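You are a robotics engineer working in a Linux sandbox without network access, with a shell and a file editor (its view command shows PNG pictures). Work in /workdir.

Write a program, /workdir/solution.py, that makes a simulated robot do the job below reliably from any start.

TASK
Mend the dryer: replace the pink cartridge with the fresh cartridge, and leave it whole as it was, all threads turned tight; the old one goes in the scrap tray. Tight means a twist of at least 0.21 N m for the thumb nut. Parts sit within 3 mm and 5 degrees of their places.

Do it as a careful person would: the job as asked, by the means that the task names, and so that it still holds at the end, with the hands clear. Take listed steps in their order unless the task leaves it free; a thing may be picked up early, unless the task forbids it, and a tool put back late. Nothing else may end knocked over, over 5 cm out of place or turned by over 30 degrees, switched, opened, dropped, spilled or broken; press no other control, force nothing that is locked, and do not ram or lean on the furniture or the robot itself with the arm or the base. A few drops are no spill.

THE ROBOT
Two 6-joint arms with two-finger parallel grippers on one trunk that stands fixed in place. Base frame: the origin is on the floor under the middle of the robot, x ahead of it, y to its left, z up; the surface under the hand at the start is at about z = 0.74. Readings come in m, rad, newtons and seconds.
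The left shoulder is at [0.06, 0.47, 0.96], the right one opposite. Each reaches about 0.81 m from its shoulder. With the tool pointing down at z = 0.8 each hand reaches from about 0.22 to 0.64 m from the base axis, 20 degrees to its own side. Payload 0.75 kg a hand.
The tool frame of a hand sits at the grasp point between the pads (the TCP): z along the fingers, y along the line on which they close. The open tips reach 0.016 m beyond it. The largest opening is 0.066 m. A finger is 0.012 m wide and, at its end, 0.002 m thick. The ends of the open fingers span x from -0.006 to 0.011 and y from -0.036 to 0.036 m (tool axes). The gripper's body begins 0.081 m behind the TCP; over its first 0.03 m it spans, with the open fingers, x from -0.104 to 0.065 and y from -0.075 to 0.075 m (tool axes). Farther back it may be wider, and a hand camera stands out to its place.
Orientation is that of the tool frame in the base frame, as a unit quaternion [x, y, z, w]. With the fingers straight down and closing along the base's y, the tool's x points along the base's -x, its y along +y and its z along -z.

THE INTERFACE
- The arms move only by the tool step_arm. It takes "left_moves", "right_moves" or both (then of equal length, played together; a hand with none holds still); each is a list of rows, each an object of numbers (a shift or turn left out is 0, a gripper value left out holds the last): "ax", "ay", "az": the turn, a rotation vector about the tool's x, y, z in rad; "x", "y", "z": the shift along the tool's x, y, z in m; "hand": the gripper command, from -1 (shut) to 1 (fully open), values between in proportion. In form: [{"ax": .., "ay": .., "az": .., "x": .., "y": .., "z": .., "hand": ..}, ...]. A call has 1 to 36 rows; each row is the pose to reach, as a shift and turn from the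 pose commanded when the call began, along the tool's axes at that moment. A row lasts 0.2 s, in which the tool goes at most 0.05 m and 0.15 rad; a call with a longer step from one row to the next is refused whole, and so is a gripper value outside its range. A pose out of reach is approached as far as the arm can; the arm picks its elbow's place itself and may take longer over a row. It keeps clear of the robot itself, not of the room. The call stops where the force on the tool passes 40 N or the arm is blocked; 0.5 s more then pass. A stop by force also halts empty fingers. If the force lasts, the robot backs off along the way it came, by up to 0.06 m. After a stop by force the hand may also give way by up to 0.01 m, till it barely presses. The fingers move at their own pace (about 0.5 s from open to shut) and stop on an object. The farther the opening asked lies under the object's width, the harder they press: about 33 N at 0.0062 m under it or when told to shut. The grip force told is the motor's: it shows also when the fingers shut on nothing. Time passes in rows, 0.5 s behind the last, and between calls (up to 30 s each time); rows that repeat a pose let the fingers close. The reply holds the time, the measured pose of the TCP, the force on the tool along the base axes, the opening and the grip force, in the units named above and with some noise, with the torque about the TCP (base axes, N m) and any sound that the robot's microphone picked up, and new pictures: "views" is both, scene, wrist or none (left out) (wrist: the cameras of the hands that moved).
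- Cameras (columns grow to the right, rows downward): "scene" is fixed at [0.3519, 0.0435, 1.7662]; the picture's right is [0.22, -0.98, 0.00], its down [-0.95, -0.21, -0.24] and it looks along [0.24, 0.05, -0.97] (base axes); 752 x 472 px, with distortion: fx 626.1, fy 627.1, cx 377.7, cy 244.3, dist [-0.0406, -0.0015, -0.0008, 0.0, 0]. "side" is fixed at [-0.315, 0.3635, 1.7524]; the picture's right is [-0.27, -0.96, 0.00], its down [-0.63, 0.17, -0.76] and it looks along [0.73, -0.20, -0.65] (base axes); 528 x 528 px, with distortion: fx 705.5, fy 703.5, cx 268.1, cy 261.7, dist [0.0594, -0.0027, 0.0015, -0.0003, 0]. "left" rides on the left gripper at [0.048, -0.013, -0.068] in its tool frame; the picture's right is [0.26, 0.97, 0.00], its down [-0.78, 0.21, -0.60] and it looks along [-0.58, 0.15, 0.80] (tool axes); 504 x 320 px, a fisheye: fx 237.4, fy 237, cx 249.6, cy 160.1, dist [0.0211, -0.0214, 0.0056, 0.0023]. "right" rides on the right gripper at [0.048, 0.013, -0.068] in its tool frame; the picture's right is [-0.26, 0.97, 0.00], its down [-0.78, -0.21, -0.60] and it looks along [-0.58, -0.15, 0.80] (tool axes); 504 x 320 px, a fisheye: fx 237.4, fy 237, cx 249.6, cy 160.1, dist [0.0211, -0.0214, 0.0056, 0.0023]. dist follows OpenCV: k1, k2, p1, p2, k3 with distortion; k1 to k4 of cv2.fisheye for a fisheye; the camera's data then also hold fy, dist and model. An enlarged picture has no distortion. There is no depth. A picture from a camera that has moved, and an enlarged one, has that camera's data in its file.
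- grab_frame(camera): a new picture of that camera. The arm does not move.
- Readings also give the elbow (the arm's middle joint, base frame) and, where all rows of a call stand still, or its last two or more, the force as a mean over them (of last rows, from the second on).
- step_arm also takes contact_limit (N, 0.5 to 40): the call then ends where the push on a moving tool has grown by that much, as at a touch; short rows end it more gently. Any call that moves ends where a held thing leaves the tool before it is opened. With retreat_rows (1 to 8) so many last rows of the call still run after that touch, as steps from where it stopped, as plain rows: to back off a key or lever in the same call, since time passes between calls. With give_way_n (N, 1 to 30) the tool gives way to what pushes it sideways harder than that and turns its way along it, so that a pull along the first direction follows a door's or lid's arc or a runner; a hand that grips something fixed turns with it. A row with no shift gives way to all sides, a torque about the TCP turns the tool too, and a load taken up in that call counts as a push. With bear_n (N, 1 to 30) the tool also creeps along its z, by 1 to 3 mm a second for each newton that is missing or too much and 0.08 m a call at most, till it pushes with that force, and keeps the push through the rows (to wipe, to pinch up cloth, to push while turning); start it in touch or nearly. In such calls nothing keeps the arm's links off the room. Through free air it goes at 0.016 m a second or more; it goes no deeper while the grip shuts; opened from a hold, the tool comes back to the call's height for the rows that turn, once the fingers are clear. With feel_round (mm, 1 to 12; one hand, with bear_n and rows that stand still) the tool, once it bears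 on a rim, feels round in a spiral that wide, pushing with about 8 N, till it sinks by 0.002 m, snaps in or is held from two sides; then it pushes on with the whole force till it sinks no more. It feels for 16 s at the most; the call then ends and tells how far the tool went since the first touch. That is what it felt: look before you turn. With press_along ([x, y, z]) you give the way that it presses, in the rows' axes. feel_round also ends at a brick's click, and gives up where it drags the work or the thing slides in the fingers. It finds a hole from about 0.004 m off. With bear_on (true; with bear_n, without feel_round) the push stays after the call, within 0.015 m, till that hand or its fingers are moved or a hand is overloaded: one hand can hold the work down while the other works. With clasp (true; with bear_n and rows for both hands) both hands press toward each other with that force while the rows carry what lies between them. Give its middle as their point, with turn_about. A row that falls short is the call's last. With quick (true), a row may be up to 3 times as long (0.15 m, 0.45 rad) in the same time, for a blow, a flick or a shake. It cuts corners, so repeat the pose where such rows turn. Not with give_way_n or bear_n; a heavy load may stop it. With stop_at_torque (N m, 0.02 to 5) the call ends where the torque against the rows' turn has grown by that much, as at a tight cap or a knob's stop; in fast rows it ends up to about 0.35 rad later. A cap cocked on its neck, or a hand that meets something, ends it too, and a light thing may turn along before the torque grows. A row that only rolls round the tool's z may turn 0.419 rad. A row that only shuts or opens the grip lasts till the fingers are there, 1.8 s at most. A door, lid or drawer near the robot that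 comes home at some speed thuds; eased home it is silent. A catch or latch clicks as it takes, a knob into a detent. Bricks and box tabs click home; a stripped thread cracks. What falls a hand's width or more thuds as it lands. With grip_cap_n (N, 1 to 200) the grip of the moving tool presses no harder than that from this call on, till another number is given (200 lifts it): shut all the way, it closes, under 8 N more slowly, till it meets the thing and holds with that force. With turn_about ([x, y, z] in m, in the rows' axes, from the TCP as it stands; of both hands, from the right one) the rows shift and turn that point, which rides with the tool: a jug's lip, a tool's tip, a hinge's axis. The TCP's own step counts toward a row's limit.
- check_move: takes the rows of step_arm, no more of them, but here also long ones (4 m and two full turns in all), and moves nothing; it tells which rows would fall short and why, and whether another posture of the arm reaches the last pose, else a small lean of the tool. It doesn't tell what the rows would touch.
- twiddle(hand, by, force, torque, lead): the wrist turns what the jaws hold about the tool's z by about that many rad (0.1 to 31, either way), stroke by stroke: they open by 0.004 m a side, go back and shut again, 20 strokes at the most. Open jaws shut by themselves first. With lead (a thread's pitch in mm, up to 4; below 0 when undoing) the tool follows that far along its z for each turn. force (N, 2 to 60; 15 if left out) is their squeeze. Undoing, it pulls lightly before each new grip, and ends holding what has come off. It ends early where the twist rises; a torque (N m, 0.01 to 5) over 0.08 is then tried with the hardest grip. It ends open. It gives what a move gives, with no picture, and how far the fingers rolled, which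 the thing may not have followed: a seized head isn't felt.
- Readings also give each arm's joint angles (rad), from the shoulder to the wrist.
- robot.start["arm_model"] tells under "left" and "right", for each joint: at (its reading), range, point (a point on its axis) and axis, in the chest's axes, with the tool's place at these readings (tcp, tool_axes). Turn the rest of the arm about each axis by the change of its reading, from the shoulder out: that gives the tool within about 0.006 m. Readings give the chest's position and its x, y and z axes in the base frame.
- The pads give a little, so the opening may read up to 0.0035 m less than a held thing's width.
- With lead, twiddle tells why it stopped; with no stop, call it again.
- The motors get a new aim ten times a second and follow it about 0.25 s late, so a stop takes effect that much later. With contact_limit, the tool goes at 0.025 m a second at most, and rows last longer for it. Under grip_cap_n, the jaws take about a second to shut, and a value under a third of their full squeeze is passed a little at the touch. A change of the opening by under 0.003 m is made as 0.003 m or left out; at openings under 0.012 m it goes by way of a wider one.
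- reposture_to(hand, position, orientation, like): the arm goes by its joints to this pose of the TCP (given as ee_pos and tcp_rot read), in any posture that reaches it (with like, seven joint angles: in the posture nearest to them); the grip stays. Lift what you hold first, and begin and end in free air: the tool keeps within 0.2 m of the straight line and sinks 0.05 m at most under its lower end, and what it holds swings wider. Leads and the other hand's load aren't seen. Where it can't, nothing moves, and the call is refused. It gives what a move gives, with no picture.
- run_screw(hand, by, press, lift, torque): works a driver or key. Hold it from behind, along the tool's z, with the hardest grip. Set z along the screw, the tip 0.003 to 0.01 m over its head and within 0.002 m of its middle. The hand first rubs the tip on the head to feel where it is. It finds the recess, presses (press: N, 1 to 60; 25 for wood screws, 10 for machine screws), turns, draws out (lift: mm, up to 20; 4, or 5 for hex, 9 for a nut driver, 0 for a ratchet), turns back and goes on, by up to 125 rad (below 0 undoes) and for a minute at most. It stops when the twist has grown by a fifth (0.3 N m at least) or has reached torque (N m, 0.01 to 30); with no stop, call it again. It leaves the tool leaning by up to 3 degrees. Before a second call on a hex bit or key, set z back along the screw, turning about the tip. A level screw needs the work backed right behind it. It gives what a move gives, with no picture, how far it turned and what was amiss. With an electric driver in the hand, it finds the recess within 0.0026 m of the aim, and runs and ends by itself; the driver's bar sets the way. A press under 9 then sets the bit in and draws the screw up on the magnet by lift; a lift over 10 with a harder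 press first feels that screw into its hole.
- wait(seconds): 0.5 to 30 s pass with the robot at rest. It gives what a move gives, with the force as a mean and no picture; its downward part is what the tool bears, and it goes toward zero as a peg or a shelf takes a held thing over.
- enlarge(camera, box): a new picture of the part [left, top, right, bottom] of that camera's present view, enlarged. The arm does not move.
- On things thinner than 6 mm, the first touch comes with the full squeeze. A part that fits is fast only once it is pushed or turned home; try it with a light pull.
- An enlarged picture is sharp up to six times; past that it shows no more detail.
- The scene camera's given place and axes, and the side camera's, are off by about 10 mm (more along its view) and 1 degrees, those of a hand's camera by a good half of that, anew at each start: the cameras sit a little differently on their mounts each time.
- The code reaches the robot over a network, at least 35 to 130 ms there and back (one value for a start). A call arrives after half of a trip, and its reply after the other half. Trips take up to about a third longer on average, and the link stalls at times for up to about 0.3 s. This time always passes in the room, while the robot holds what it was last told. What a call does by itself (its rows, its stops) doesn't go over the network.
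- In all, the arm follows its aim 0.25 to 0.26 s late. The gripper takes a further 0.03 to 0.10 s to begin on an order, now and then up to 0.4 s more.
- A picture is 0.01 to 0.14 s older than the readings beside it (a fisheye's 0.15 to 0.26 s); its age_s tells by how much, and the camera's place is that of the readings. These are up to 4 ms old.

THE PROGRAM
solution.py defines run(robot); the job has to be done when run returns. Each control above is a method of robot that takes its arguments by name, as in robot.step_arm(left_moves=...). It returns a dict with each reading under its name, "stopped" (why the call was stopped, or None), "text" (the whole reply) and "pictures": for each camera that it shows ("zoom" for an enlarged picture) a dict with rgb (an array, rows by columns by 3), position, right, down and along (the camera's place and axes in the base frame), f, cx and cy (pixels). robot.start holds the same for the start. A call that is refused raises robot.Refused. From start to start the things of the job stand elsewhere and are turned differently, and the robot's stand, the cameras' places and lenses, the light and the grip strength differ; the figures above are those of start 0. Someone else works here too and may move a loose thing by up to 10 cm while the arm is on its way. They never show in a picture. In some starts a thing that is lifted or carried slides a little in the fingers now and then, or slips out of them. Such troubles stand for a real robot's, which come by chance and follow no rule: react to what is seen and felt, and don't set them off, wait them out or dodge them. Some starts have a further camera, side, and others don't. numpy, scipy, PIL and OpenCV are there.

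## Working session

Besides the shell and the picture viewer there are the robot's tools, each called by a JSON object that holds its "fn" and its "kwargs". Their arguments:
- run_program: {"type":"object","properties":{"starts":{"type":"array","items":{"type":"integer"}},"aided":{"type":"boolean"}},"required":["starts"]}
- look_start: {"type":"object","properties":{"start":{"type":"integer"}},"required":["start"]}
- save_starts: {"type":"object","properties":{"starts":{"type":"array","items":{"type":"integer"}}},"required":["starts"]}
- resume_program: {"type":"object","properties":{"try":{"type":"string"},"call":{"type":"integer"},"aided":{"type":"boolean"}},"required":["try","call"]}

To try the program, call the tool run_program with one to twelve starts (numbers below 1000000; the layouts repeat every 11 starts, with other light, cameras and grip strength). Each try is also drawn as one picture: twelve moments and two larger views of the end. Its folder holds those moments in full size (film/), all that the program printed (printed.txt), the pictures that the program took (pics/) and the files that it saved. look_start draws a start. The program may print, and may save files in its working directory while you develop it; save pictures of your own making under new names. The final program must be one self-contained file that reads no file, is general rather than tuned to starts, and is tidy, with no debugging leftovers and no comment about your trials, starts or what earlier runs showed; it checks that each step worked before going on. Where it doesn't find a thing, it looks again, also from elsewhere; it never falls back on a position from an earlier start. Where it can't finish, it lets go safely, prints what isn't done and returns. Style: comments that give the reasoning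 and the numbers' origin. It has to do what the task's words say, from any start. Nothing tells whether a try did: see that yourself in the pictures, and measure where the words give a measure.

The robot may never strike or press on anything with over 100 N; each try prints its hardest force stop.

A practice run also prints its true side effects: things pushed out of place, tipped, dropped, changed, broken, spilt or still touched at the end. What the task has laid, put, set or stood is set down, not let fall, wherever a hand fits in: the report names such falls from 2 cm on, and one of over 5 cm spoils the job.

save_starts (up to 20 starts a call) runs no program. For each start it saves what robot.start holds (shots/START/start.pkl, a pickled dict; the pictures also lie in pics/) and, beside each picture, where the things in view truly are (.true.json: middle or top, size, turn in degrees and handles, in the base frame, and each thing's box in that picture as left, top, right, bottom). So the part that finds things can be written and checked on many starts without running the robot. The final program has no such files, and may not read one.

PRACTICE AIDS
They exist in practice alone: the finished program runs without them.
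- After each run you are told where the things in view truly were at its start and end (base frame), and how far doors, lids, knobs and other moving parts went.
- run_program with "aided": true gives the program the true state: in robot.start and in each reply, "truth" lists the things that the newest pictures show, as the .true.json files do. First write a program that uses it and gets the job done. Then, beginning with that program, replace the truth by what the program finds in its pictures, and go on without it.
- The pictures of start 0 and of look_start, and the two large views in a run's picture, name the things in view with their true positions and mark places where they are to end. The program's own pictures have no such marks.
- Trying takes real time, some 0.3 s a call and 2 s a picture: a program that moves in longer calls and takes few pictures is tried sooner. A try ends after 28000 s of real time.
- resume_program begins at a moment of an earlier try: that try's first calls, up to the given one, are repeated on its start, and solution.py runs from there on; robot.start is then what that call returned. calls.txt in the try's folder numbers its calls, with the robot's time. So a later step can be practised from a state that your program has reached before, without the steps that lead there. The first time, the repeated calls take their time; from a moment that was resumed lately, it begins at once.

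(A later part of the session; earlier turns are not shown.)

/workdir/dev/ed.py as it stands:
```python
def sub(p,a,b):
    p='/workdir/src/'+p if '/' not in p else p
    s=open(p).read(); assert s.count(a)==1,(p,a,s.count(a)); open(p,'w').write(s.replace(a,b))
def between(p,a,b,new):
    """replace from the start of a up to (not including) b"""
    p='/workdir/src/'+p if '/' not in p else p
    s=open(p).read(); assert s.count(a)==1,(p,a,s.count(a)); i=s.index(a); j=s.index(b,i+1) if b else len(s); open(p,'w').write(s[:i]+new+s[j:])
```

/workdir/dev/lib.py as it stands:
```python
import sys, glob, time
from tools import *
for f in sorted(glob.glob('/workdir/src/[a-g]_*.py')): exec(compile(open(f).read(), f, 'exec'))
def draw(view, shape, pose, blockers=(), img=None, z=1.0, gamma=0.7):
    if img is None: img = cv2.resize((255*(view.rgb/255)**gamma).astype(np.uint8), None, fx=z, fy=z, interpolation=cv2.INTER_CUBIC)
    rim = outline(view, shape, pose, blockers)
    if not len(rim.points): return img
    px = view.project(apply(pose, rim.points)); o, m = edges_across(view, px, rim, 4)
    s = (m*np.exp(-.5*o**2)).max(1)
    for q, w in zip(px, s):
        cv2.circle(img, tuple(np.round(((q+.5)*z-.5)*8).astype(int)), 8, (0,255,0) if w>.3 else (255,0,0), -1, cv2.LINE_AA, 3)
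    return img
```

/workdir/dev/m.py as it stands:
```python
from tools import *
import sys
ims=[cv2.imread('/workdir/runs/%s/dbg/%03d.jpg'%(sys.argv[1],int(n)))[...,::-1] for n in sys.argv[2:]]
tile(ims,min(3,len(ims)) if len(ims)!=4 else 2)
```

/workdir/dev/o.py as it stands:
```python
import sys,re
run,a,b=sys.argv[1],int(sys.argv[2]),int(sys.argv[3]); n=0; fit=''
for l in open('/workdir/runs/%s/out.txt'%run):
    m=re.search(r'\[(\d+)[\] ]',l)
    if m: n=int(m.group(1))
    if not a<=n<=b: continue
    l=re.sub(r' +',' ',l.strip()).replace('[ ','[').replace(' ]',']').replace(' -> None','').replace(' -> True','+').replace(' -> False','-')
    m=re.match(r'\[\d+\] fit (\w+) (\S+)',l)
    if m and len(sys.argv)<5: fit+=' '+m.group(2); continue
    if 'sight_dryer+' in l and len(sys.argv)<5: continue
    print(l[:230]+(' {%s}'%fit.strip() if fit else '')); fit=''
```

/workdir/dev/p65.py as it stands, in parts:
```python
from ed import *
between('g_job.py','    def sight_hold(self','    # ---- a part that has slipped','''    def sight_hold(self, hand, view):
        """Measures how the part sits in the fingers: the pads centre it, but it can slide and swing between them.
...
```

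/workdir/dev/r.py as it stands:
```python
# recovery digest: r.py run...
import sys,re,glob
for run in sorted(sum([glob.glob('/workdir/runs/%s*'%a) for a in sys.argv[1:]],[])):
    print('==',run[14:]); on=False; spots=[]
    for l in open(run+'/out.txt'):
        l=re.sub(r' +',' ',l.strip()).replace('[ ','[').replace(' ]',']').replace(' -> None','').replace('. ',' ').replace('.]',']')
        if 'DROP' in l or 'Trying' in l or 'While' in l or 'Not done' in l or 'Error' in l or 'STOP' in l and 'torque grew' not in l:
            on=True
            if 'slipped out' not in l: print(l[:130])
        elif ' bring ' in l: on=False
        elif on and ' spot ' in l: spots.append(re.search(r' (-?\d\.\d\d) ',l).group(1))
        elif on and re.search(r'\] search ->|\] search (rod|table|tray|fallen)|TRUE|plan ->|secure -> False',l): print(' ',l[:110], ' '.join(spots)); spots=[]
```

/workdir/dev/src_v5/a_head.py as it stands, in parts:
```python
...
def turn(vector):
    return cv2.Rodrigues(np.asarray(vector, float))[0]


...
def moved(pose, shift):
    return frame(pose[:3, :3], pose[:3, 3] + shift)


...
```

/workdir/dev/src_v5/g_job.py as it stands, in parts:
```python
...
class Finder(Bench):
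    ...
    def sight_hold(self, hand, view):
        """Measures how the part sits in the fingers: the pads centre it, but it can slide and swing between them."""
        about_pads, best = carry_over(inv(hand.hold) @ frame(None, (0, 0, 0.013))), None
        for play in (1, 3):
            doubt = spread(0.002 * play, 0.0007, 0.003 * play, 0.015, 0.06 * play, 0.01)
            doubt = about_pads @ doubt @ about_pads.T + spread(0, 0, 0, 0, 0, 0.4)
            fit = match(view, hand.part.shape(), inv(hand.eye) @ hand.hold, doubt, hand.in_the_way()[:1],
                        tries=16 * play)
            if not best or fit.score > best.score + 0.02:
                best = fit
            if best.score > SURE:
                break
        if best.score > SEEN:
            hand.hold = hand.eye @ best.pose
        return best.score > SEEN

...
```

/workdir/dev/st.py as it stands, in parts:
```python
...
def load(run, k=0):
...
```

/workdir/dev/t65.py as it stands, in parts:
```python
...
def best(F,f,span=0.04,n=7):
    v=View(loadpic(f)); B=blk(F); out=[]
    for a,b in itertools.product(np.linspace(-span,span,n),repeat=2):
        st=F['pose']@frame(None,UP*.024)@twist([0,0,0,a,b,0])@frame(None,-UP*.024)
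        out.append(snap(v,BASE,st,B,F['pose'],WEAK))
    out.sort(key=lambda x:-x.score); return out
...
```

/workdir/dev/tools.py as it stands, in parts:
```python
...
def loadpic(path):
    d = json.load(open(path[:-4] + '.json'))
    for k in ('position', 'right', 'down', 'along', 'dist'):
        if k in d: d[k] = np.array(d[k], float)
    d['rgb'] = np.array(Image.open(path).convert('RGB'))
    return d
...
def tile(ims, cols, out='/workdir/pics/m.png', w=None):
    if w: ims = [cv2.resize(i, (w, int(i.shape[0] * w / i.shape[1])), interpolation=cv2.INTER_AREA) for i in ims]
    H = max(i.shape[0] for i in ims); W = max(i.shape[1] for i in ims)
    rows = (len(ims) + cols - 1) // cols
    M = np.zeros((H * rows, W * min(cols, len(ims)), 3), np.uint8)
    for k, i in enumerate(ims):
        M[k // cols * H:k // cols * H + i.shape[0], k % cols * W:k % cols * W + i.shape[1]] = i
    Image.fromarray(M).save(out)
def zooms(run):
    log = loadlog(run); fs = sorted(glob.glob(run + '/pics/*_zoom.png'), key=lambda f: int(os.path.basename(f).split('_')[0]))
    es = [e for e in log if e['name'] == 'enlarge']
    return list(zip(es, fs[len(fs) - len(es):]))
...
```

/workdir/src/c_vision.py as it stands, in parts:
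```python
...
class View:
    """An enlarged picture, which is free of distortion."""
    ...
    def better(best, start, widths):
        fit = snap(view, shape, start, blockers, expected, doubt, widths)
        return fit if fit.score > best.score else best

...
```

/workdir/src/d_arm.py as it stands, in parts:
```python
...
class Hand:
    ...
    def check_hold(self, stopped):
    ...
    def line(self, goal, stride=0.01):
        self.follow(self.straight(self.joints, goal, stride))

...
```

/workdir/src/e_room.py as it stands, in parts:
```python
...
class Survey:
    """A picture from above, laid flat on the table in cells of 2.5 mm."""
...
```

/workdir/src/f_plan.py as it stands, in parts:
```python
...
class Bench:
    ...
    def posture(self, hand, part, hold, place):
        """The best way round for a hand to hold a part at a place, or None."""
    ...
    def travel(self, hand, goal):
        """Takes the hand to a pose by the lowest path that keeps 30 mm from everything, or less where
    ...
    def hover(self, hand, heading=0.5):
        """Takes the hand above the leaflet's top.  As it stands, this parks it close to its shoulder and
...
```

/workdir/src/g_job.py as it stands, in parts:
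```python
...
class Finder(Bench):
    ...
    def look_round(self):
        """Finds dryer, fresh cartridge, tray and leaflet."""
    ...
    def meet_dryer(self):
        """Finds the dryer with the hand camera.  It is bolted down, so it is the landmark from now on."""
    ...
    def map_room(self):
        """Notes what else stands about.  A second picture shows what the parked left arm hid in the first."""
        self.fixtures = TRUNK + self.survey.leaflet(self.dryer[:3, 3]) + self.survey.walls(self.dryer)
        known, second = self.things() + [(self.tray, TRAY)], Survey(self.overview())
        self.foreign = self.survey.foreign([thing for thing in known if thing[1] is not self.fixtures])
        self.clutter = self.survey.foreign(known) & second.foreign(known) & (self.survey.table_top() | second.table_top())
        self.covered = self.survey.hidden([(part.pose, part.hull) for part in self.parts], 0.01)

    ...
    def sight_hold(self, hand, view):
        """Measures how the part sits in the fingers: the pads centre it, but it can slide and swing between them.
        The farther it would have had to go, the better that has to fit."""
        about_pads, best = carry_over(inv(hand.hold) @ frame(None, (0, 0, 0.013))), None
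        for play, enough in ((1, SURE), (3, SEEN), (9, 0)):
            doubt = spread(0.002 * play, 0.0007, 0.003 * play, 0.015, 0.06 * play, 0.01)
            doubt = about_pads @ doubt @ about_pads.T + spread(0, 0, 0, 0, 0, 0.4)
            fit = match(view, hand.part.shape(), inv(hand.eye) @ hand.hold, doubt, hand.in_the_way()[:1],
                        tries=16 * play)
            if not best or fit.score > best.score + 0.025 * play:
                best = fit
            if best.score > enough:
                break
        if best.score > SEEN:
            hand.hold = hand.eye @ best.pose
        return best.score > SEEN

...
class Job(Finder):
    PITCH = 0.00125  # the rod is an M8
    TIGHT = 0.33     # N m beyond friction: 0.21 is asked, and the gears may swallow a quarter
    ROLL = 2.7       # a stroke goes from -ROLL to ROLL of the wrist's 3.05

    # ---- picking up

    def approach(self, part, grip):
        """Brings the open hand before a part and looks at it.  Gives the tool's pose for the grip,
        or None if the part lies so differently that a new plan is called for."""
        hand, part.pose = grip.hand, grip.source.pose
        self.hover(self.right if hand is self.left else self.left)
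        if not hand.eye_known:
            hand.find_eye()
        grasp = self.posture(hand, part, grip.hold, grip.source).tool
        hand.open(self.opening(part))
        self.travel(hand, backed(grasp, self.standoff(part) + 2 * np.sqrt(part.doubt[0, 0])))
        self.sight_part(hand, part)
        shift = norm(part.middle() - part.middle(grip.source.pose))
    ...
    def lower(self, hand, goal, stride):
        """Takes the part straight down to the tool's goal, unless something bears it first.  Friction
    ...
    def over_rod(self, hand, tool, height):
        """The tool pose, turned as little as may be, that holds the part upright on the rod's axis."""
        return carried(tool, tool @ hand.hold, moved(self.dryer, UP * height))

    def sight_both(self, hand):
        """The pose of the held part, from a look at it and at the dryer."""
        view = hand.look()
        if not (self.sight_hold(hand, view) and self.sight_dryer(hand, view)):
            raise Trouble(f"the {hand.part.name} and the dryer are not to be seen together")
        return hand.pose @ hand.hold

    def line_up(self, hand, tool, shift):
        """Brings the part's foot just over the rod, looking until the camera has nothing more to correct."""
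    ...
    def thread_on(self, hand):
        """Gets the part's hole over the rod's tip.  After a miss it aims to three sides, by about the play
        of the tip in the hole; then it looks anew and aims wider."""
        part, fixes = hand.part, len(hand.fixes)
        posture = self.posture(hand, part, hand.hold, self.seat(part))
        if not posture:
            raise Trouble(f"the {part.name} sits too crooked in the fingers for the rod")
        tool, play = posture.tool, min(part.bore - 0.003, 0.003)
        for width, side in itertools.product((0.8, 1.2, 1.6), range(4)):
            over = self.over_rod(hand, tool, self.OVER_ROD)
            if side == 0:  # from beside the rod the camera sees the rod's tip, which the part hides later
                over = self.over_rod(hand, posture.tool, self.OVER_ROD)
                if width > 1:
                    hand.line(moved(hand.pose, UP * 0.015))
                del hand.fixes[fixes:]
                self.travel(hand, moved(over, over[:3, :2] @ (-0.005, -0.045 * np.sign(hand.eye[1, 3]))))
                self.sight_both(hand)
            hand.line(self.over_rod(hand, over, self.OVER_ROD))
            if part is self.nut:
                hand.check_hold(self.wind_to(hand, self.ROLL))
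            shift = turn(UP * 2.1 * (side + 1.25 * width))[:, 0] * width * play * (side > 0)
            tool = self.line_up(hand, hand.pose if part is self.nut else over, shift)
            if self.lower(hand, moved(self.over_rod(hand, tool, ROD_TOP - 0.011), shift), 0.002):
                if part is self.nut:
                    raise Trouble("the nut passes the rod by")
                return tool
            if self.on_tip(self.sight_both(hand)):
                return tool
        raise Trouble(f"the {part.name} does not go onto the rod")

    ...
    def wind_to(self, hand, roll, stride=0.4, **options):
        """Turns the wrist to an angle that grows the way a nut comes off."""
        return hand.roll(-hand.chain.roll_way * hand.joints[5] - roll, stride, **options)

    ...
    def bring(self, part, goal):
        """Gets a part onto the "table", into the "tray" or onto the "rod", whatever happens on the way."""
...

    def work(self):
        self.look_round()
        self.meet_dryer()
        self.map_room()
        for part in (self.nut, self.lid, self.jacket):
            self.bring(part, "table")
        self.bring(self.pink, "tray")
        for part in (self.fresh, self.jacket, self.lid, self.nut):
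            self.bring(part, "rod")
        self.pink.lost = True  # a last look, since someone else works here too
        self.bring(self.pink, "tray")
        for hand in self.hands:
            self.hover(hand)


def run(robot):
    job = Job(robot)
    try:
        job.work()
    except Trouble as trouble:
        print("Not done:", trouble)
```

```bash
cd /workdir/dev && cat > p66.py <<'EOF'
from ed import *
sub('g_job.py','for play, enough in ((1, SURE), (3, SEEN), (9, 0)):','for play in (1, 3):')
sub('g_job.py','''best.score + 0.025 * play:''','''best.score + 0.07:''')
sub('g_job.py','''if best.score > enough:''','''if best.score > SURE:''')
sub('g_job.py','''The farther it would have had to go, the better that has to fit.''','''A long slide is rare, so it has to fit clearly better.''')
between('g_job.py','        tool, play = posture.tool','            if self.lower(hand, moved(self.over_rod(hand, tool, ROD_TOP - 0.011)','''        play = min(part.bore - 0.003, 0.003)
        for width, side in itertools.product((0.8, 1.2, 1.6), range(4)):
            if side == 0:  # from beside the rod the camera sees the rod's tip, which the part hides later
                del hand.fixes[fixes:]
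                tool = self.over_rod(hand, posture.tool, self.OVER_ROD)
                self.travel(hand, moved(tool, tool[:3, :2] @ (-0.005, -0.045 * np.sign(hand.eye[1, 3]))))
                self.sight_both(hand)
            hand.line(self.over_rod(hand, tool, self.OVER_ROD))
            if part is self.nut:
                hand.check_hold(self.wind_to(hand, self.ROLL))
                tool = hand.pose
            shift = turn(UP * 2.1 * (side + 1.25 * width))[:, 0] * width * play * (side > 0)
            tool = self.line_up(hand, tool, shift)
''')
between('g_job.py','    def work(self):',None,'''    def work(self):
        self.look_round()
        self.meet_dryer()
        self.map_room()
        while self.steps:
            part, goal = self.steps[0]
            part.lost = len(self.steps) == 1  # the last step is a second look, since someone else works here too
            self.bring(part, goal)
            self.steps.pop(0)

    def withdraw(self):
        for hand in self.hands:
            try:
                self.hover(hand)
            except Trouble as trouble:
                print(f"The {hand.side} hand is not parked: {trouble}")


def run(robot):
    job = Job(robot)
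    try:
        job.work()
    except Trouble as trouble:
        print(f"Giving up: {trouble}")
        for part, goal in dict.fromkeys(job.steps):
            print(f"Not done: the {part.name} to the {goal}")
    job.withdraw()
''')
sub('g_job.py','''of the wrist's 3.05

''','''of the wrist's 3.05

    def __init__(self, robot):
        super().__init__(robot)
        self.steps = ([(part, "table") for part in (self.nut, self.lid, self.jacket)] + [(self.pink, "tray")]
                      + [(part, "rod") for part in (self.fresh, self.jacket, self.lid, self.nut)] + [(self.pink, "tray")])

''')
EOF
python3 p66.py; cd ..; grep -n "Job.__init__\|init" dev/foot.py dev/drop.py | head; dev/mk.sh
```

```text
dev/foot.py:7:    def __init__(s, robot):
dev/foot.py:102:    init = Job.__init__
dev/foot.py:105:        JOB = self; init(self, r)
dev/foot.py:106:    Job.__init__ = grab
```

{"fn": "run_program", "kwargs": {"starts": [19,21,22,23,24,27,25,26,28,29,30,31]}}

```text
start 19: the program ran to its end; ended at 893 s after 564 calls; force stops 0; side effects: none; picture: runs/034_start19/film.png
truly, at the start (base frame, m): fresh cartridge middle [0.6, 0.138, 0.777], turned 135.0 degrees; clear jacket middle [0.521, 0.264, 0.809], turned -45.0 degrees; dryer lid middle [0.521, 0.264, 0.862], turned -45.0 degrees; thumb nut middle [0.521, 0.264, 0.884], turned -45.0 degrees; pink cartridge middle [0.521, 0.264, 0.808], turned -45.0 degrees; gel tray top [0.404, 0.055, 0.744], turned -47.0 degrees; scrap tray middle [0.404, 0.055, 0.757], turned -47.0 degrees
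truly, at the end (base frame, m): fresh cartridge middle [0.521, 0.264, 0.808], turned 113.0 degrees; clear jacket middle [0.521, 0.264, 0.809], turned -47.0 degrees; dryer lid middle [0.522, 0.264, 0.862], turned -46.0 degrees; thumb nut middle [0.521, 0.264, 0.884], turned -130.0 degrees; pink cartridge middle [0.401, 0.053, 0.781], turned -115.0 degrees; gel tray top [0.404, 0.055, 0.744], turned -47.0 degrees; safety goggles middle [0.415, 0.766, 0.777], turned -30.0 degrees
cpu 233

start 21: the program ran to its end; ended at 835 s after 530 calls; force stops 0; side effects: none; picture: runs/034_start21/film.png
truly, at the start (base frame, m): fresh cartridge middle [0.641, 0.179, 0.777], turned 68.0 degrees; clear jacket middle [0.521, 0.264, 0.809], turned -45.0 degrees; dryer lid middle [0.521, 0.264, 0.862], turned -45.0 degrees; thumb nut middle [0.521, 0.264, 0.884], turned -45.0 degrees; pink cartridge middle [0.521, 0.264, 0.808], turned -45.0 degrees; gel tray top [0.381, 0.04, 0.744], turned -20.0 degrees; scrap tray middle [0.381, 0.04, 0.757], turned -20.0 degrees; leaflet middle [0.653, 0.459, 0.873], turned -56.0 degrees
truly, at the end (base frame, m): fresh cartridge middle [0.521, 0.264, 0.808], turned 130.0 degrees; clear jacket middle [0.522, 0.263, 0.809], turned -48.0 degrees; dryer lid middle [0.521, 0.264, 0.862], turned -46.0 degrees; thumb nut middle [0.521, 0.264, 0.884], turned -131.0 degrees; pink cartridge middle [0.384, 0.042, 0.781], turned -89.0 degrees; gel tray top [0.381, 0.04, 0.744], turned -20.0 degrees; safety goggles middle [0.415, 0.766, 0.777], turned -30.0 degrees; leaflet middle [0.653, 0.459, 0.873], turned -56.0 degrees
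cpu 202

start 22: the program ran to its end; ended at 1044 s after 603 calls; force stops 0; side effects: none; picture: runs/034_start22/film.png
truly, at the start (base frame, m): fresh cartridge middle [0.66, 0.149, 0.777], turned 43.0 degrees; clear jacket middle [0.556, 0.228, 0.809], turned -45.0 degrees; dryer lid middle [0.556, 0.228, 0.862], turned -45.0 degrees; thumb nut middle [0.556, 0.228, 0.884], turned -45.0 degrees; pink cartridge middle [0.556, 0.228, 0.808], turned -45.0 degrees; gel tray top [0.602, -0.074, 0.744], turned -33.0 degrees
truly, at the end (base frame, m): fresh cartridge middle [0.557, 0.228, 0.808], turned 151.0 degrees; clear jacket middle [0.557, 0.228, 0.809], turned -47.0 degrees; dryer lid middle [0.557, 0.228, 0.862], turned -49.0 degrees; thumb nut middle [0.556, 0.228, 0.884], turned -140.0 degrees; pink cartridge middle [0.601, -0.07, 0.781], turned -124.0 degrees; gel tray top [0.602, -0.074, 0.744], turned -33.0 degrees; safety goggles middle [0.45, 0.73, 0.777], turned -30.0 degrees
cpu 309

start 23: the program ran to its end; ended at 931 s after 567 calls; force stops 0; side effects: none; picture: runs/034_start23/film.png
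truly, at the start (base frame, m): fresh cartridge middle [0.631, 0.107, 0.777], turned 78.0 degrees; clear jacket middle [0.556, 0.228, 0.809], turned -45.0 degrees; dryer lid middle [0.556, 0.228, 0.862], turned -45.0 degrees; thumb nut middle [0.556, 0.228, 0.884], turned -45.0 degrees; pink cartridge middle [0.556, 0.228, 0.808], turned -45.0 degrees; gel tray top [0.458, 0.056, 0.744], turned -7.0 degrees; scrap tray middle [0.458, 0.056, 0.757], turned -7.0 degrees
truly, at the end (base frame, m): fresh cartridge middle [0.556, 0.229, 0.808], turned -64.0 degrees; clear jacket middle [0.556, 0.229, 0.809], turned -48.0 degrees; dryer lid middle [0.556, 0.229, 0.862], turned -51.0 degrees; thumb nut middle [0.556, 0.228, 0.884], turned -144.0 degrees; pink cartridge middle [0.46, 0.056, 0.781], turned -81.0 degrees; gel tray top [0.458, 0.056, 0.744], turned -7.0 degrees; safety goggles middle [0.45, 0.73, 0.777], turned -30.0 degrees
cpu 248

start 24: the program ran to its end; ended at 1962 s after 896 calls; force stops 0; side effects: none; picture: runs/034_start24/film.png
truly, at the start (base frame, m): fresh cartridge middle [0.654, 0.14, 0.777], turned -158.0 degrees; clear jacket middle [0.556, 0.229, 0.809], turned -45.0 degrees; dryer lid middle [0.556, 0.229, 0.862], turned -45.0 degrees; thumb nut middle [0.556, 0.229, 0.884], turned -45.0 degrees; pink cartridge middle [0.556, 0.229, 0.808], turned -45.0 degrees; gel tray top [0.596, -0.128, 0.744], turned -65.0 degrees
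truly, at the end (base frame, m): fresh cartridge middle [0.556, 0.229, 0.808], turned 7.0 degrees; clear jacket middle [0.557, 0.229, 0.809], turned -51.0 degrees; dryer lid middle [0.557, 0.228, 0.862], turned -94.0 degrees; thumb nut middle [0.556, 0.229, 0.884], turned -144.0 degrees; pink cartridge middle [0.595, -0.139, 0.781], turned -90.0 degrees; gel tray top [0.597, -0.128, 0.744], turned -65.0 degrees; safety goggles middle [0.45, 0.731, 0.777], turned -30.0 degrees
Trying again: no hand can take the fresh cartridge where it has to go
Trying again: no hand can take the fresh cartridge where it has to go
Trying again: no hand can take the fresh cartridge where it has to go
Trying again: no hand can take the fresh cartridge where it has to go
Trying again: the fresh cartridge is not where it was
Trying again: the fresh cartridge is not where it was
Trying again: the fresh cartridge is not where it was
Trying again: the fresh cartridge slipped out
cpu 860

start 27: the program ran to its end; ended at 929 s after 580 calls; force stops 0; side effects: none; picture: runs/034_start27/film.png
truly, at the start (base frame, m): fresh cartridge middle [0.69, 0.166, 0.777], turned -118.0 degrees; clear jacket middle [0.556, 0.228, 0.809], turned -45.0 degrees; dryer lid middle [0.556, 0.228, 0.862], turned -45.0 degrees; thumb nut middle [0.556, 0.228, 0.884], turned -45.0 degrees; pink cartridge middle [0.556, 0.228, 0.808], turned -45.0 degrees; gel tray top [0.496, -0.007, 0.744], turned 160.0 degrees; scrap tray middle [0.496, -0.007, 0.757], turned 160.0 degrees
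truly, at the end (base frame, m): fresh cartridge middle [0.556, 0.229, 0.809], turned 138.0 degrees; clear jacket middle [0.557, 0.228, 0.809], turned -46.0 degrees; dryer lid middle [0.557, 0.228, 0.862], turned -48.0 degrees; thumb nut middle [0.556, 0.228, 0.884], turned -137.0 degrees; pink cartridge middle [0.483, 0.016, 0.781], turned -67.0 degrees; gel tray top [0.496, -0.007, 0.744], turned 160.0 degrees; safety goggles middle [0.45, 0.73, 0.777], turned -30.0 degrees
cpu 238

start 25: the program ran to its end; ended at 836 s after 523 calls; force stops 0; side effects: none; picture: runs/034_start25/film.png
truly, at the start (base frame, m): fresh cartridge middle [0.384, 0.252, 0.777], turned -173.0 degrees; clear jacket middle [0.45, 0.334, 0.809], turned -45.0 degrees; dryer lid middle [0.45, 0.334, 0.862], turned -45.0 degrees; thumb nut middle [0.45, 0.334, 0.884], turned -45.0 degrees; pink cartridge middle [0.45, 0.334, 0.808], turned -45.0 degrees; gel tray top [0.346, 0.027, 0.744], turned -31.0 degrees
truly, at the end (base frame, m): fresh cartridge middle [0.451, 0.334, 0.808], turned -97.0 degrees; clear jacket middle [0.451, 0.334, 0.809], turned 0.0 degrees; dryer lid middle [0.451, 0.334, 0.862], turned -42.0 degrees; thumb nut middle [0.45, 0.334, 0.884], turned -134.0 degrees; pink cartridge middle [0.35, 0.026, 0.781], turned -114.0 degrees; gel tray top [0.346, 0.026, 0.744], turned -31.0 degrees; safety goggles middle [0.344, 0.836, 0.777], turned -30.0 degrees; leaflet middle [0.581, 0.511, 0.873], turned -30.0 degrees
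cpu 206

start 26: the program ran to its end; ended at 976 s after 570 calls; force stops 0; side effects: none; picture: runs/034_start26/film.png
truly, at the start (base frame, m): fresh cartridge middle [0.48, 0.187, 0.777], turned -4.0 degrees; clear jacket middle [0.486, 0.299, 0.809], turned -45.0 degrees; dryer lid middle [0.486, 0.299, 0.862], turned -45.0 degrees; thumb nut middle [0.486, 0.299, 0.884], turned -45.0 degrees; pink cartridge middle [0.486, 0.299, 0.808], turned -45.0 degrees; gel tray top [0.504, -0.008, 0.744], turned -64.0 degrees; scrap tray middle [0.504, -0.008, 0.757], turned -64.0 degrees; leaflet middle [0.674, 0.347, 0.873], turned -48.0 degrees; safety goggles middle [0.38, 0.801, 0.777], turned -30.0 degrees
truly, at the end (base frame, m): fresh cartridge middle [0.486, 0.299, 0.808], turned 38.0 degrees; clear jacket middle [0.486, 0.298, 0.809], turned -46.0 degrees; dryer lid middle [0.486, 0.299, 0.862], turned -46.0 degrees; thumb nut middle [0.486, 0.299, 0.884], turned -131.0 degrees; pink cartridge middle [0.506, -0.005, 0.781], turned -75.0 degrees; gel tray top [0.504, -0.008, 0.744], turned -64.0 degrees; safety goggles middle [0.38, 0.801, 0.777], turned -30.0 degrees
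Trying again: the pink cartridge sits too crooked in the fingers for its place
cpu 253

start 28: the program ran to its end; ended at 908 s after 567 calls; force stops 0; side effects: none; picture: runs/034_start28/film.png
truly, at the start (base frame, m): fresh cartridge middle [0.598, 0.15, 0.777], turned -13.0 degrees; clear jacket middle [0.486, 0.299, 0.809], turned -45.0 degrees; dryer lid middle [0.486, 0.299, 0.862], turned -45.0 degrees; thumb nut middle [0.486, 0.299, 0.884], turned -45.0 degrees; pink cartridge middle [0.486, 0.299, 0.808], turned -45.0 degrees; gel tray top [0.518, -0.041, 0.744], turned -74.0 degrees; leaflet middle [0.599, 0.446, 0.873], turned -35.0 degrees; scrap tray middle [0.518, -0.041, 0.757], turned -74.0 degrees
truly, at the end (base frame, m): fresh cartridge middle [0.486, 0.299, 0.808], turned -5.0 degrees; clear jacket middle [0.486, 0.299, 0.809], turned -46.0 degrees; dryer lid middle [0.486, 0.299, 0.862], turned -45.0 degrees; thumb nut middle [0.486, 0.299, 0.884], turned -147.0 degrees; pink cartridge middle [0.528, -0.039, 0.781], turned -40.0 degrees; gel tray top [0.518, -0.041, 0.744], turned -74.0 degrees; safety goggles middle [0.38, 0.801, 0.777], turned -30.0 degrees; leaflet middle [0.599, 0.446, 0.873], turned -35.0 degrees
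cpu 225

start 29: the program ran to its end; ended at 878 s after 550 calls; force stops 0; side effects: none; picture: runs/034_start29/film.png
truly, at the start (base frame, m): fresh cartridge middle [0.597, 0.191, 0.777], turned -87.0 degrees; clear jacket middle [0.556, 0.299, 0.809], turned -45.0 degrees; dryer lid middle [0.556, 0.299, 0.862], turned -45.0 degrees; thumb nut middle [0.556, 0.299, 0.884], turned -45.0 degrees; pink cartridge middle [0.556, 0.299, 0.808], turned -45.0 degrees; gel tray top [0.467, -0.019, 0.744], turned -71.0 degrees; scrap tray middle [0.467, -0.019, 0.757], turned -71.0 degrees; leaflet middle [0.692, 0.495, 0.873], turned -56.0 degrees
truly, at the end (base frame, m): fresh cartridge middle [0.556, 0.299, 0.808], turned -63.0 degrees; clear jacket middle [0.557, 0.298, 0.809], turned -47.0 degrees; dryer lid middle [0.556, 0.3, 0.862], turned -43.0 degrees; thumb nut middle [0.556, 0.299, 0.884], turned -135.0 degrees; pink cartridge middle [0.449, -0.006, 0.781], turned -77.0 degrees; gel tray top [0.467, -0.019, 0.744], turned -71.0 degrees; safety goggles middle [0.45, 0.801, 0.777], turned -30.0 degrees
cpu 202

start 30: the program ran to its end; ended at 1300 s after 481 calls; force stops 2, the hardest at 45 N; side effects: table goggles was pushed out of place; picture: runs/034_start30/film.png
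truly, at the start (base frame, m): fresh cartridge middle [0.6, 0.137, 0.777], turned 135.0 degrees; clear jacket middle [0.521, 0.264, 0.809], turned -45.0 degrees; dryer lid middle [0.521, 0.264, 0.862], turned -45.0 degrees; thumb nut middle [0.521, 0.264, 0.884], turned -45.0 degrees; pink cartridge middle [0.521, 0.264, 0.808], turned -45.0 degrees; gel tray top [0.404, 0.055, 0.744], turned -47.0 degrees; leaflet middle [0.66, 0.371, 0.873], turned -44.0 degrees
truly, at the end (base frame, m): fresh cartridge middle [0.439, 0.671, 0.759], turned 59.0 degrees; clear jacket middle [0.36, 0.516, 0.785], turned -27.0 degrees; dryer lid middle [0.358, 0.253, 0.754], turned -53.0 degrees; thumb nut middle [0.383, 0.376, 0.748], turned 123.0 degrees; pink cartridge middle [0.386, 0.067, 0.781], turned -117.0 degrees; gel tray top [0.404, 0.055, 0.744], turned -47.0 degrees; safety goggles middle [0.379, 0.802, 0.777], turned -52.0 degrees
Trying again: the fresh cartridge is not where it was
Trying again: the fresh cartridge is not where it was
Giving up: the fresh cartridge would not go to the rod
Not done: the fresh cartridge to the rod
Not done: the jacket to the rod
Not done: the lid to the rod
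Not done: the nut to the rod
Not done: the pink cartridge to the tray
cpu 633

start 31: the program ran to its end; ended at 877 s after 532 calls; force stops 0; side effects: none; picture: runs/034_start31/film.png
truly, at the start (base frame, m): fresh cartridge middle [0.525, 0.191, 0.777], turned 134.0 degrees; clear jacket middle [0.486, 0.299, 0.809], turned -45.0 degrees; dryer lid middle [0.486, 0.299, 0.862], turned -45.0 degrees; thumb nut middle [0.486, 0.299, 0.884], turned -45.0 degrees; pink cartridge middle [0.486, 0.299, 0.808], turned -45.0 degrees; gel tray top [0.437, -0.027, 0.744], turned -74.0 degrees
truly, at the end (base frame, m): fresh cartridge middle [0.485, 0.3, 0.808], turned 145.0 degrees; clear jacket middle [0.486, 0.299, 0.809], turned -45.0 degrees; dryer lid middle [0.486, 0.299, 0.862], turned -31.0 degrees; thumb nut middle [0.486, 0.299, 0.884], turned -137.0 degrees; pink cartridge middle [0.421, -0.009, 0.781], turned -78.0 degrees; gel tray top [0.437, -0.027, 0.744], turned -74.0 degrees; safety goggles middle [0.38, 0.801, 0.777], turned -30.0 degrees
cpu 192
```

```bash
cd /workdir/dev; python3 r.py 034_start30 034_start24 034_start26 | cut -c1-170; grep -n "bring fresh" ../runs/034_start30/out.txt
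```

```text
== 034_start24
[291] STOP stopped in row 5 (left hand): the held thing left the tool; the commanded pose is now the measured one
  [297] search -> True fallen [654 59 760] tilt 90 (17s) 0.59
Trying again: no hand can take the fresh cartridge where it has to go
  [299] search -> True fallen [654 59 760] tilt 90 (4s) 0.49
Trying again: no hand can take the fresh cartridge where it has to go
  [306] search -> False fallen [654 59 760] tilt 90 (15s) 0.40 0.58 0.08 0.10 0.09 0.21
Trying again: no hand can take the fresh cartridge where it has to go
  [339] search -> False fallen [654 59 760] tilt 90 (74s) 0.29 0.58 0.10 0.12 0.11 0.18 0.26 0.13 0.26 0.18 0.00 0.06 0.30
Trying again: no hand can take the fresh cartridge where it has to go
  [373] search -> False fallen [651 53 779] tilt 52 LEANING (65s) 0.27 0.58 0.09 0.14 0.12 0.16 0.18 0.12 0.29 0.18 0.01 0.04 0.24
  [373] plan -> Leg(7.88 left lean -42 table[480 100 740]) (10s) 
Trying again: the fresh cartridge is not where it was
  [416] search -> False tray [591 -186 760] tilt 90 LEANING (82s) 0.17 0.58 0.08 0.10 0.09 0.21 0.16 0.13 0.17 0.21 0.06 0.06 0.29
  [416] plan -> Leg(15.73 right lean -55 table[340 -60 740]) (10s) 
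Trying again: the fresh cartridge is not where it was
  [429] search -> False rod [555 233 809] tilt 0 (27s) 0.18 0.58 0.09 0.11 0.20 0.17
  [429] plan -> Leg(0.17 left lean 5 rod[555.1 232.7 771]) 
Trying again: the fresh cartridge is not where it was
  [469] search -> False fallen [655 61 771] tilt 71 LEANING (71s) 0.29 0.09 0.58 0.11 0.10 0.08 0.16 0.12 0.05 0.00 0.06 0.18
  [469] plan -> Leg(18.49 left lean 48 table[480 100 740]) (7s) 
  [475] plan -> Leg(10.56 left lean -90 fallen[393.5 -126.5 760.4]) (23s) 
  [523] search -> True fallen [419 -113 760] tilt 90 (16s) 0.69
  [523] plan -> Leg(6.90 right lean -55 table[340 -60 740]) (10s) 
  [556] plan -> Leg(0.41 left lean 10 rod[555.1 232.7 771]) 
[577] STOP stopped in row 5 (left hand): the held thing left the tool; the commanded pose is now the measured one
  [583] search -> True table [334 -63 778] tilt 0 (12s) 0.56
  [583] plan -> Leg(0.32 left lean 5 rod[555.1 232.7 771]) 
== 034_start26
Trying again: the pink cartridge sits too crooked in the fingers for its place
  [214] search -> True table [365 101 778] tilt 0 (3s) 0.59
  [214] plan -> Leg(1.14 right lean 25 tray[507.9 -5.7 744]) (5s) 
== 034_start30
[182] STOP stopped in row 16 (left hand): the held thing left the tool; the commanded pose is now the measured one
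  [187] search -> True table [344 548 785] tilt 0 (4s) 0.48
Trying again: the fresh cartridge is not where it was
  [270] search -> True fallen [425 709 760] tilt 90 (23s) 0.58 0.07 0.06 0.20 0.09 0.21
  [270] plan -> Leg(16.97 left lean -48 table[340 680 740]) (16s) 
Trying again: the fresh cartridge is not where it was
  [285] search -> True fallen [425 709 760] tilt 90 (24s) 0.58 0.08 0.06 0.20 0.09 0.17
  [285] plan -> Leg(16.97 left lean -48 table[340 680 740]) (19s) 
Trying again: the fresh cartridge is not where it was
  [298] search -> False fallen [425 694 777] tilt 58 LEANING (37s) 0.33 0.07 0.07 0.22 0.09 0.19
  [298] plan -> Leg(14.95 left lean 10 rod[520.8 266.2 771]) 
Trying again: the fresh cartridge is not where it was
  [318] search -> True fallen [457 669 760] tilt 90 (36s) 0.27 0.07 0.06 0.21 0.09 0.19 0.64
  [318] plan -> Leg(16.95 left lean -35 table[420 660 740]) (12s) 
[331] STOP stopped in row 5 (left hand): the force on the tool passed its limit at 40 N (the readings are from after the stop); th
Trying again: the left arm was stopped: stopped in row 5 (left hand): the force on the tool passed its limit at 40 N (the readings
  [341] search -> True fallen [425 709 760] tilt 90 (20s) 0.58 0.07 0.07 0.20 0.08 0.17
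  [341] plan -> Leg(17.09 left lean 42 table[340 680 740]) (11s) 
Trying again: the fresh cartridge is not where it was
  [357] search -> True fallen [425 709 760] tilt 90 (19s) 0.58 0.05 0.07 0.21 0.09 0.20
  [357] plan -> Leg(17.09 left lean 42 table[340 680 740]) (10s) 
Trying again: the fresh cartridge is not where it was
  [373] search -> False fallen [425 694 777] tilt 58 LEANING (28s) 0.34 0.07 0.05 0.21 0.08 0.21
  [373] plan -> Leg(14.94 left lean 10 rod[520.8 266.2 771]) 
Trying again: the fresh cartridge is not where it was
  [393] search -> True fallen [457 669 760] tilt 90 (32s) 0.23 0.07 0.07 0.20 0.10 0.22 0.63
  [393] plan -> Leg(17.21 left lean 42 table[340 680 740]) (12s) 
[407] STOP stopped in row 7 (left hand): the force on the tool passed its limit at 45 N (the readings are from after the stop); th
Trying again: the left arm was stopped: stopped in row 7 (left hand): the force on the tool passed its limit at 45 N (the readings
  [418] search -> True fallen [425 709 760] tilt 90 (22s) 0.54 0.08 0.06 0.21 0.09 0.20
  [418] plan -> Leg(18.56 left lean 48 table[340 680 740]) (15s) 
Trying again: the fresh cartridge is not where it was
  [432] search -> True fallen [425 709 760] tilt 90 (21s) 0.54 0.08 0.07 0.20 0.08 0.20
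  [432] plan -> Leg(18.56 left lean 48 table[340 680 740]) (13s) 
Trying again: the fresh cartridge is not where it was
  [446] search -> True fallen [425 709 760] tilt 90 (20s) 0.53 0.07 0.08 0.23 0.08 0.18
  [446] plan -> Leg(18.56 left lean 48 table[340 680 740]) (10s) 
Trying again: the fresh cartridge is not where it was
  [460] search -> True fallen [425 709 760] tilt 90 (19s) 0.54 0.08 0.07 0.20 0.08 0.20
  [460] plan -> Leg(18.56 left lean 48 table[340 680 740]) (15s) 
Trying again: the fresh cartridge is not where it was
  [474] search -> True fallen [425 709 760] tilt 90 (23s) 0.53 0.07 0.07 0.21 0.09 0.20
  [474] plan -> Leg(18.56 left lean 48 table[340 680 740]) (12s) 
Trying again: the fresh cartridge is not where it was
Not done: the fresh cartridge to the rod
Not done: the jacket to the rod
Not done: the lid to the rod
Not done: the nut to the rod
Not done: the pink cartridge to the tray
101:[228 t384] bring fresh rod
```

View /workdir/runs/034_start30/film.png

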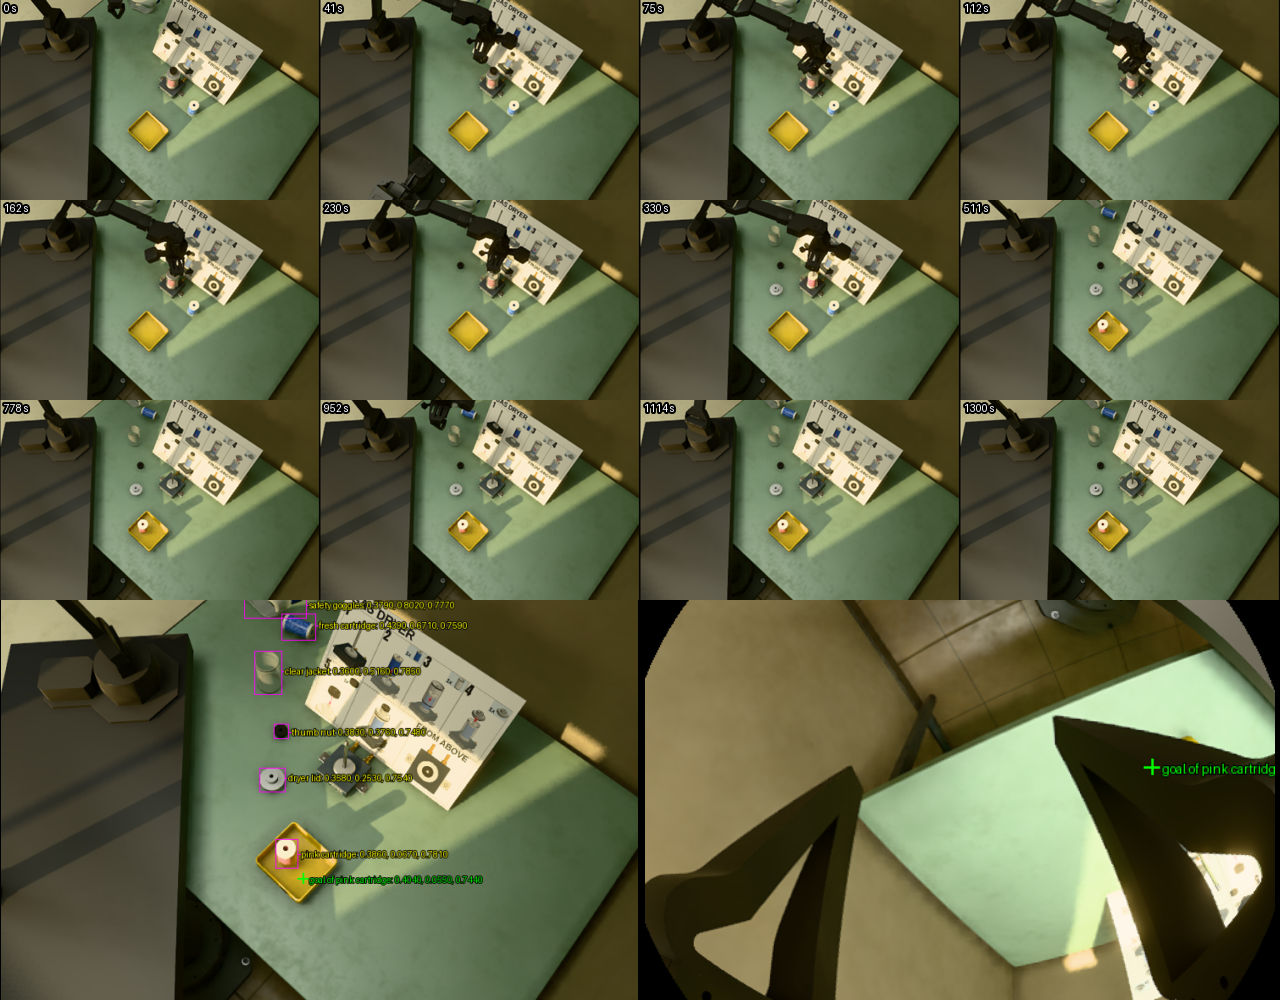

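```bash
cd /workdir/dev && python3 o.py 034_start30 228 345 x | cut -c1-180 | grep -v " spot " | head -60; python3 m.py 034_start30 231 236 239 273 321 329 2>&1 | tail -1; ls ../runs/034_start30/dbg | sed -n 55,100p | tr '\n' ' '
```

```text
[228] fit cart 0.63 [1.4 -0.2 0.5 1.6]
[228] sight_part pink [-131.8 -192.3 4.] tilt 0.1 err [-0.6 -0.3 0.3 -3.1 -0.1 -1.4]
[228 t384] bring fresh rod
[228] plan -> Leg(5.54 left lean 25 table[420. 660. 740.]) (16s)
[228 t384] pick fresh left lean 25
[231] fit cart 0.52 [13.5 0. 1.6 1.3]
[231] sight_part fresh [77.3 -130.8 -0.3] tilt 0.1 err [-2. -2.3 2.7 -2.8 -0.6 -1.2]
[236] fit cart 0.54 [1.2 -0.2 -0.4 0.2]
[236] sight_part fresh [77.4 -130.5 -0.3] tilt 0.1 err [-2.2 -3.1 2.8 -3. -0.7 -1.2]
[240] fit cart 0.53 [-0. -0.1 -0.6 0.2]
[240] sight_hold+ pinch [3.8 0.1 13.4] tilt [-24.4 0.4] gap 38.9
[240 t421] set_down L table[420. 660. 740.]
[244] fit cart 0.13 [0.1 1.1 -4.4 2.8]
[244] fit cart 0.19 [7.5 -9.1 -22.9 19.8]
[244] sight_hold- pinch [3.8 0.1 13.4] tilt [-24.4 0.4] gap 38.9
[247] lower+ foot [-101. 396.4 13.2] tilt [0.1 -0.4] dz 4.4 lat 1.3
[255] lower- foot [-96.7 395.9 -1.8] tilt [-0.9 -0.7] dz 3.2 4.2 3.1 3.2 1.3 -0.1 -0.0 0.2 lat 2.6 1.7 2.1 1.2 1.6 4.1 4.2 4.2
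[260] fit cart 0.15 [9.5 -13. 0. 10.4]
[260] fit cart 0.17 [10.4 -12.4 16.4 9.5]
Trying again: the fresh cartridge is not where it was
[260 t460] get_clear L fresh
[261 t464] get_clear R fresh
[261 t464] search fresh
[270] search+ fallen [425. 709. 760.] tilt 90 (23s)
[270] plan -> Leg(16.97 left lean -48 table[340. 680. 740.]) (16s)
[270 t470] pick fresh left lean -48
[275] fit cart 0.10 [-15.1 -8. 0.8 7.7]
[275] fit cart 0.11 [-48.9 39.7 -8.4 15.7]
Trying again: the fresh cartridge is not where it was
[275 t518] get_clear L fresh
[276 t523] get_clear R fresh
[276 t523] search fresh
[285] search+ fallen [425. 709. 760.] tilt 90 (24s)
[285] plan -> Leg(16.97 left lean -48 table[340. 680. 740.]) (19s)
[285 t530] pick fresh left lean -48
[289] fit cart 0.10 [-15.9 -8.4 -1.6 9.3]
[289] fit cart 0.09 [-30.9 16.7 5.1 5.3]
Trying again: the fresh cartridge is not where it was
[289 t578] get_clear L fresh
[290 t583] get_clear R fresh
[290 t583] search fresh
[298] search- fallen [425. 694. 777.] tilt 58 LEANING (37s)
[298] plan -> Leg(14.95 left lean 10 rod[520.8 266.2 771.])
[298 t589] pick fresh left lean 10
[303] fit cart 0.12 [8.4 -5.5 15.8 5.6]
[303] fit cart 0.13 [24. -1.6 15.4 1.6]
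Trying again: the fresh cartridge is not where it was
[303 t642] get_clear L fresh
[304 t646] get_clear R fresh
[304 t646] search fresh
[318] search+ fallen [457. 669. 760.] tilt 90 (36s)
[318] plan -> Leg(16.95 left lean -35 table[420. 660. 740.]) (12s)
[318 t697] pick fresh left lean -35
[322] fit cart 0.54 [-27.7 2.7 -5.7 4.5]
[322] sight_part fresh [-38.4 376.9 20.4] tilt 90.1 err [9.7 10.8 -0.1 0.9 0.2 1.]
[331] STOP stopped in row 5 (left hand): the force on the tool passed its limit at 40 N (the readings are from after the stop); the commanded pose is now the measured one
Trying again: the left arm was stopped: stopped in row 5 (left hand): the force on the tool passed its limit at 40 N (the readings are from after the stop); the commanded pose is n
[331 t731] get_clear L fresh
[332 t733] get_clear R fresh
[332 t733] search fresh
TypeError: 'NoneType' object is not subscriptable
313.jpg 314.jpg 318.jpg 322.jpg 336.jpg 337.jpg 338.jpg 339.jpg 340.jpg 341.jpg 346.jpg 352.jpg 353.jpg 354.jpg 355.jpg 356.jpg 357.jpg 362.jpg 368.jpg 369.jpg 370.jpg 371.jpg 372.jpg 373.jpg 378.jpg 384.jpg 385.jpg 386.jpg 387.jpg 388.jpg 389.jpg 393.jpg 398.jpg 413.jpg 414.jpg 415.jpg 416.jpg 417.jpg 418.jpg 422.jpg 427.jpg 428.jpg 429.jpg 430.jpg 431.jpg 432.jpg 
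```

```bash
cd /workdir/dev && cat > t83.py <<'EOF'
from st import *
run=sys.argv[1]; j=load(run); r='/workdir/runs/'+run; top=j.survey
im=top.rgb.astype(np.uint8).copy(); a=im.copy(); a[~top.bare]=a[~top.bare]*[1,.5,.5]; a[j.clutter]=a[j.clutter]*[.3,.3,1]+[0,0,0]
Z=[f for e,f in zooms(r) if e['kw']['camera']=='scene']; s2=Survey(View(loadpic(Z[1]),top.view.pose)).rgb.astype(np.uint8)
ims=[x[20:330,140:640][::-1,::-1] for x in (im,a,s2)]+[cv2.resize(cv2.imread(r+'/dbg/%03d.jpg'%int(n))[...,::-1],(500,500)) for n in sys.argv[2:]]
tile(ims,3)
EOF
python3 t83.py 034_start30 244 260 275
```

```text
(no output)
```

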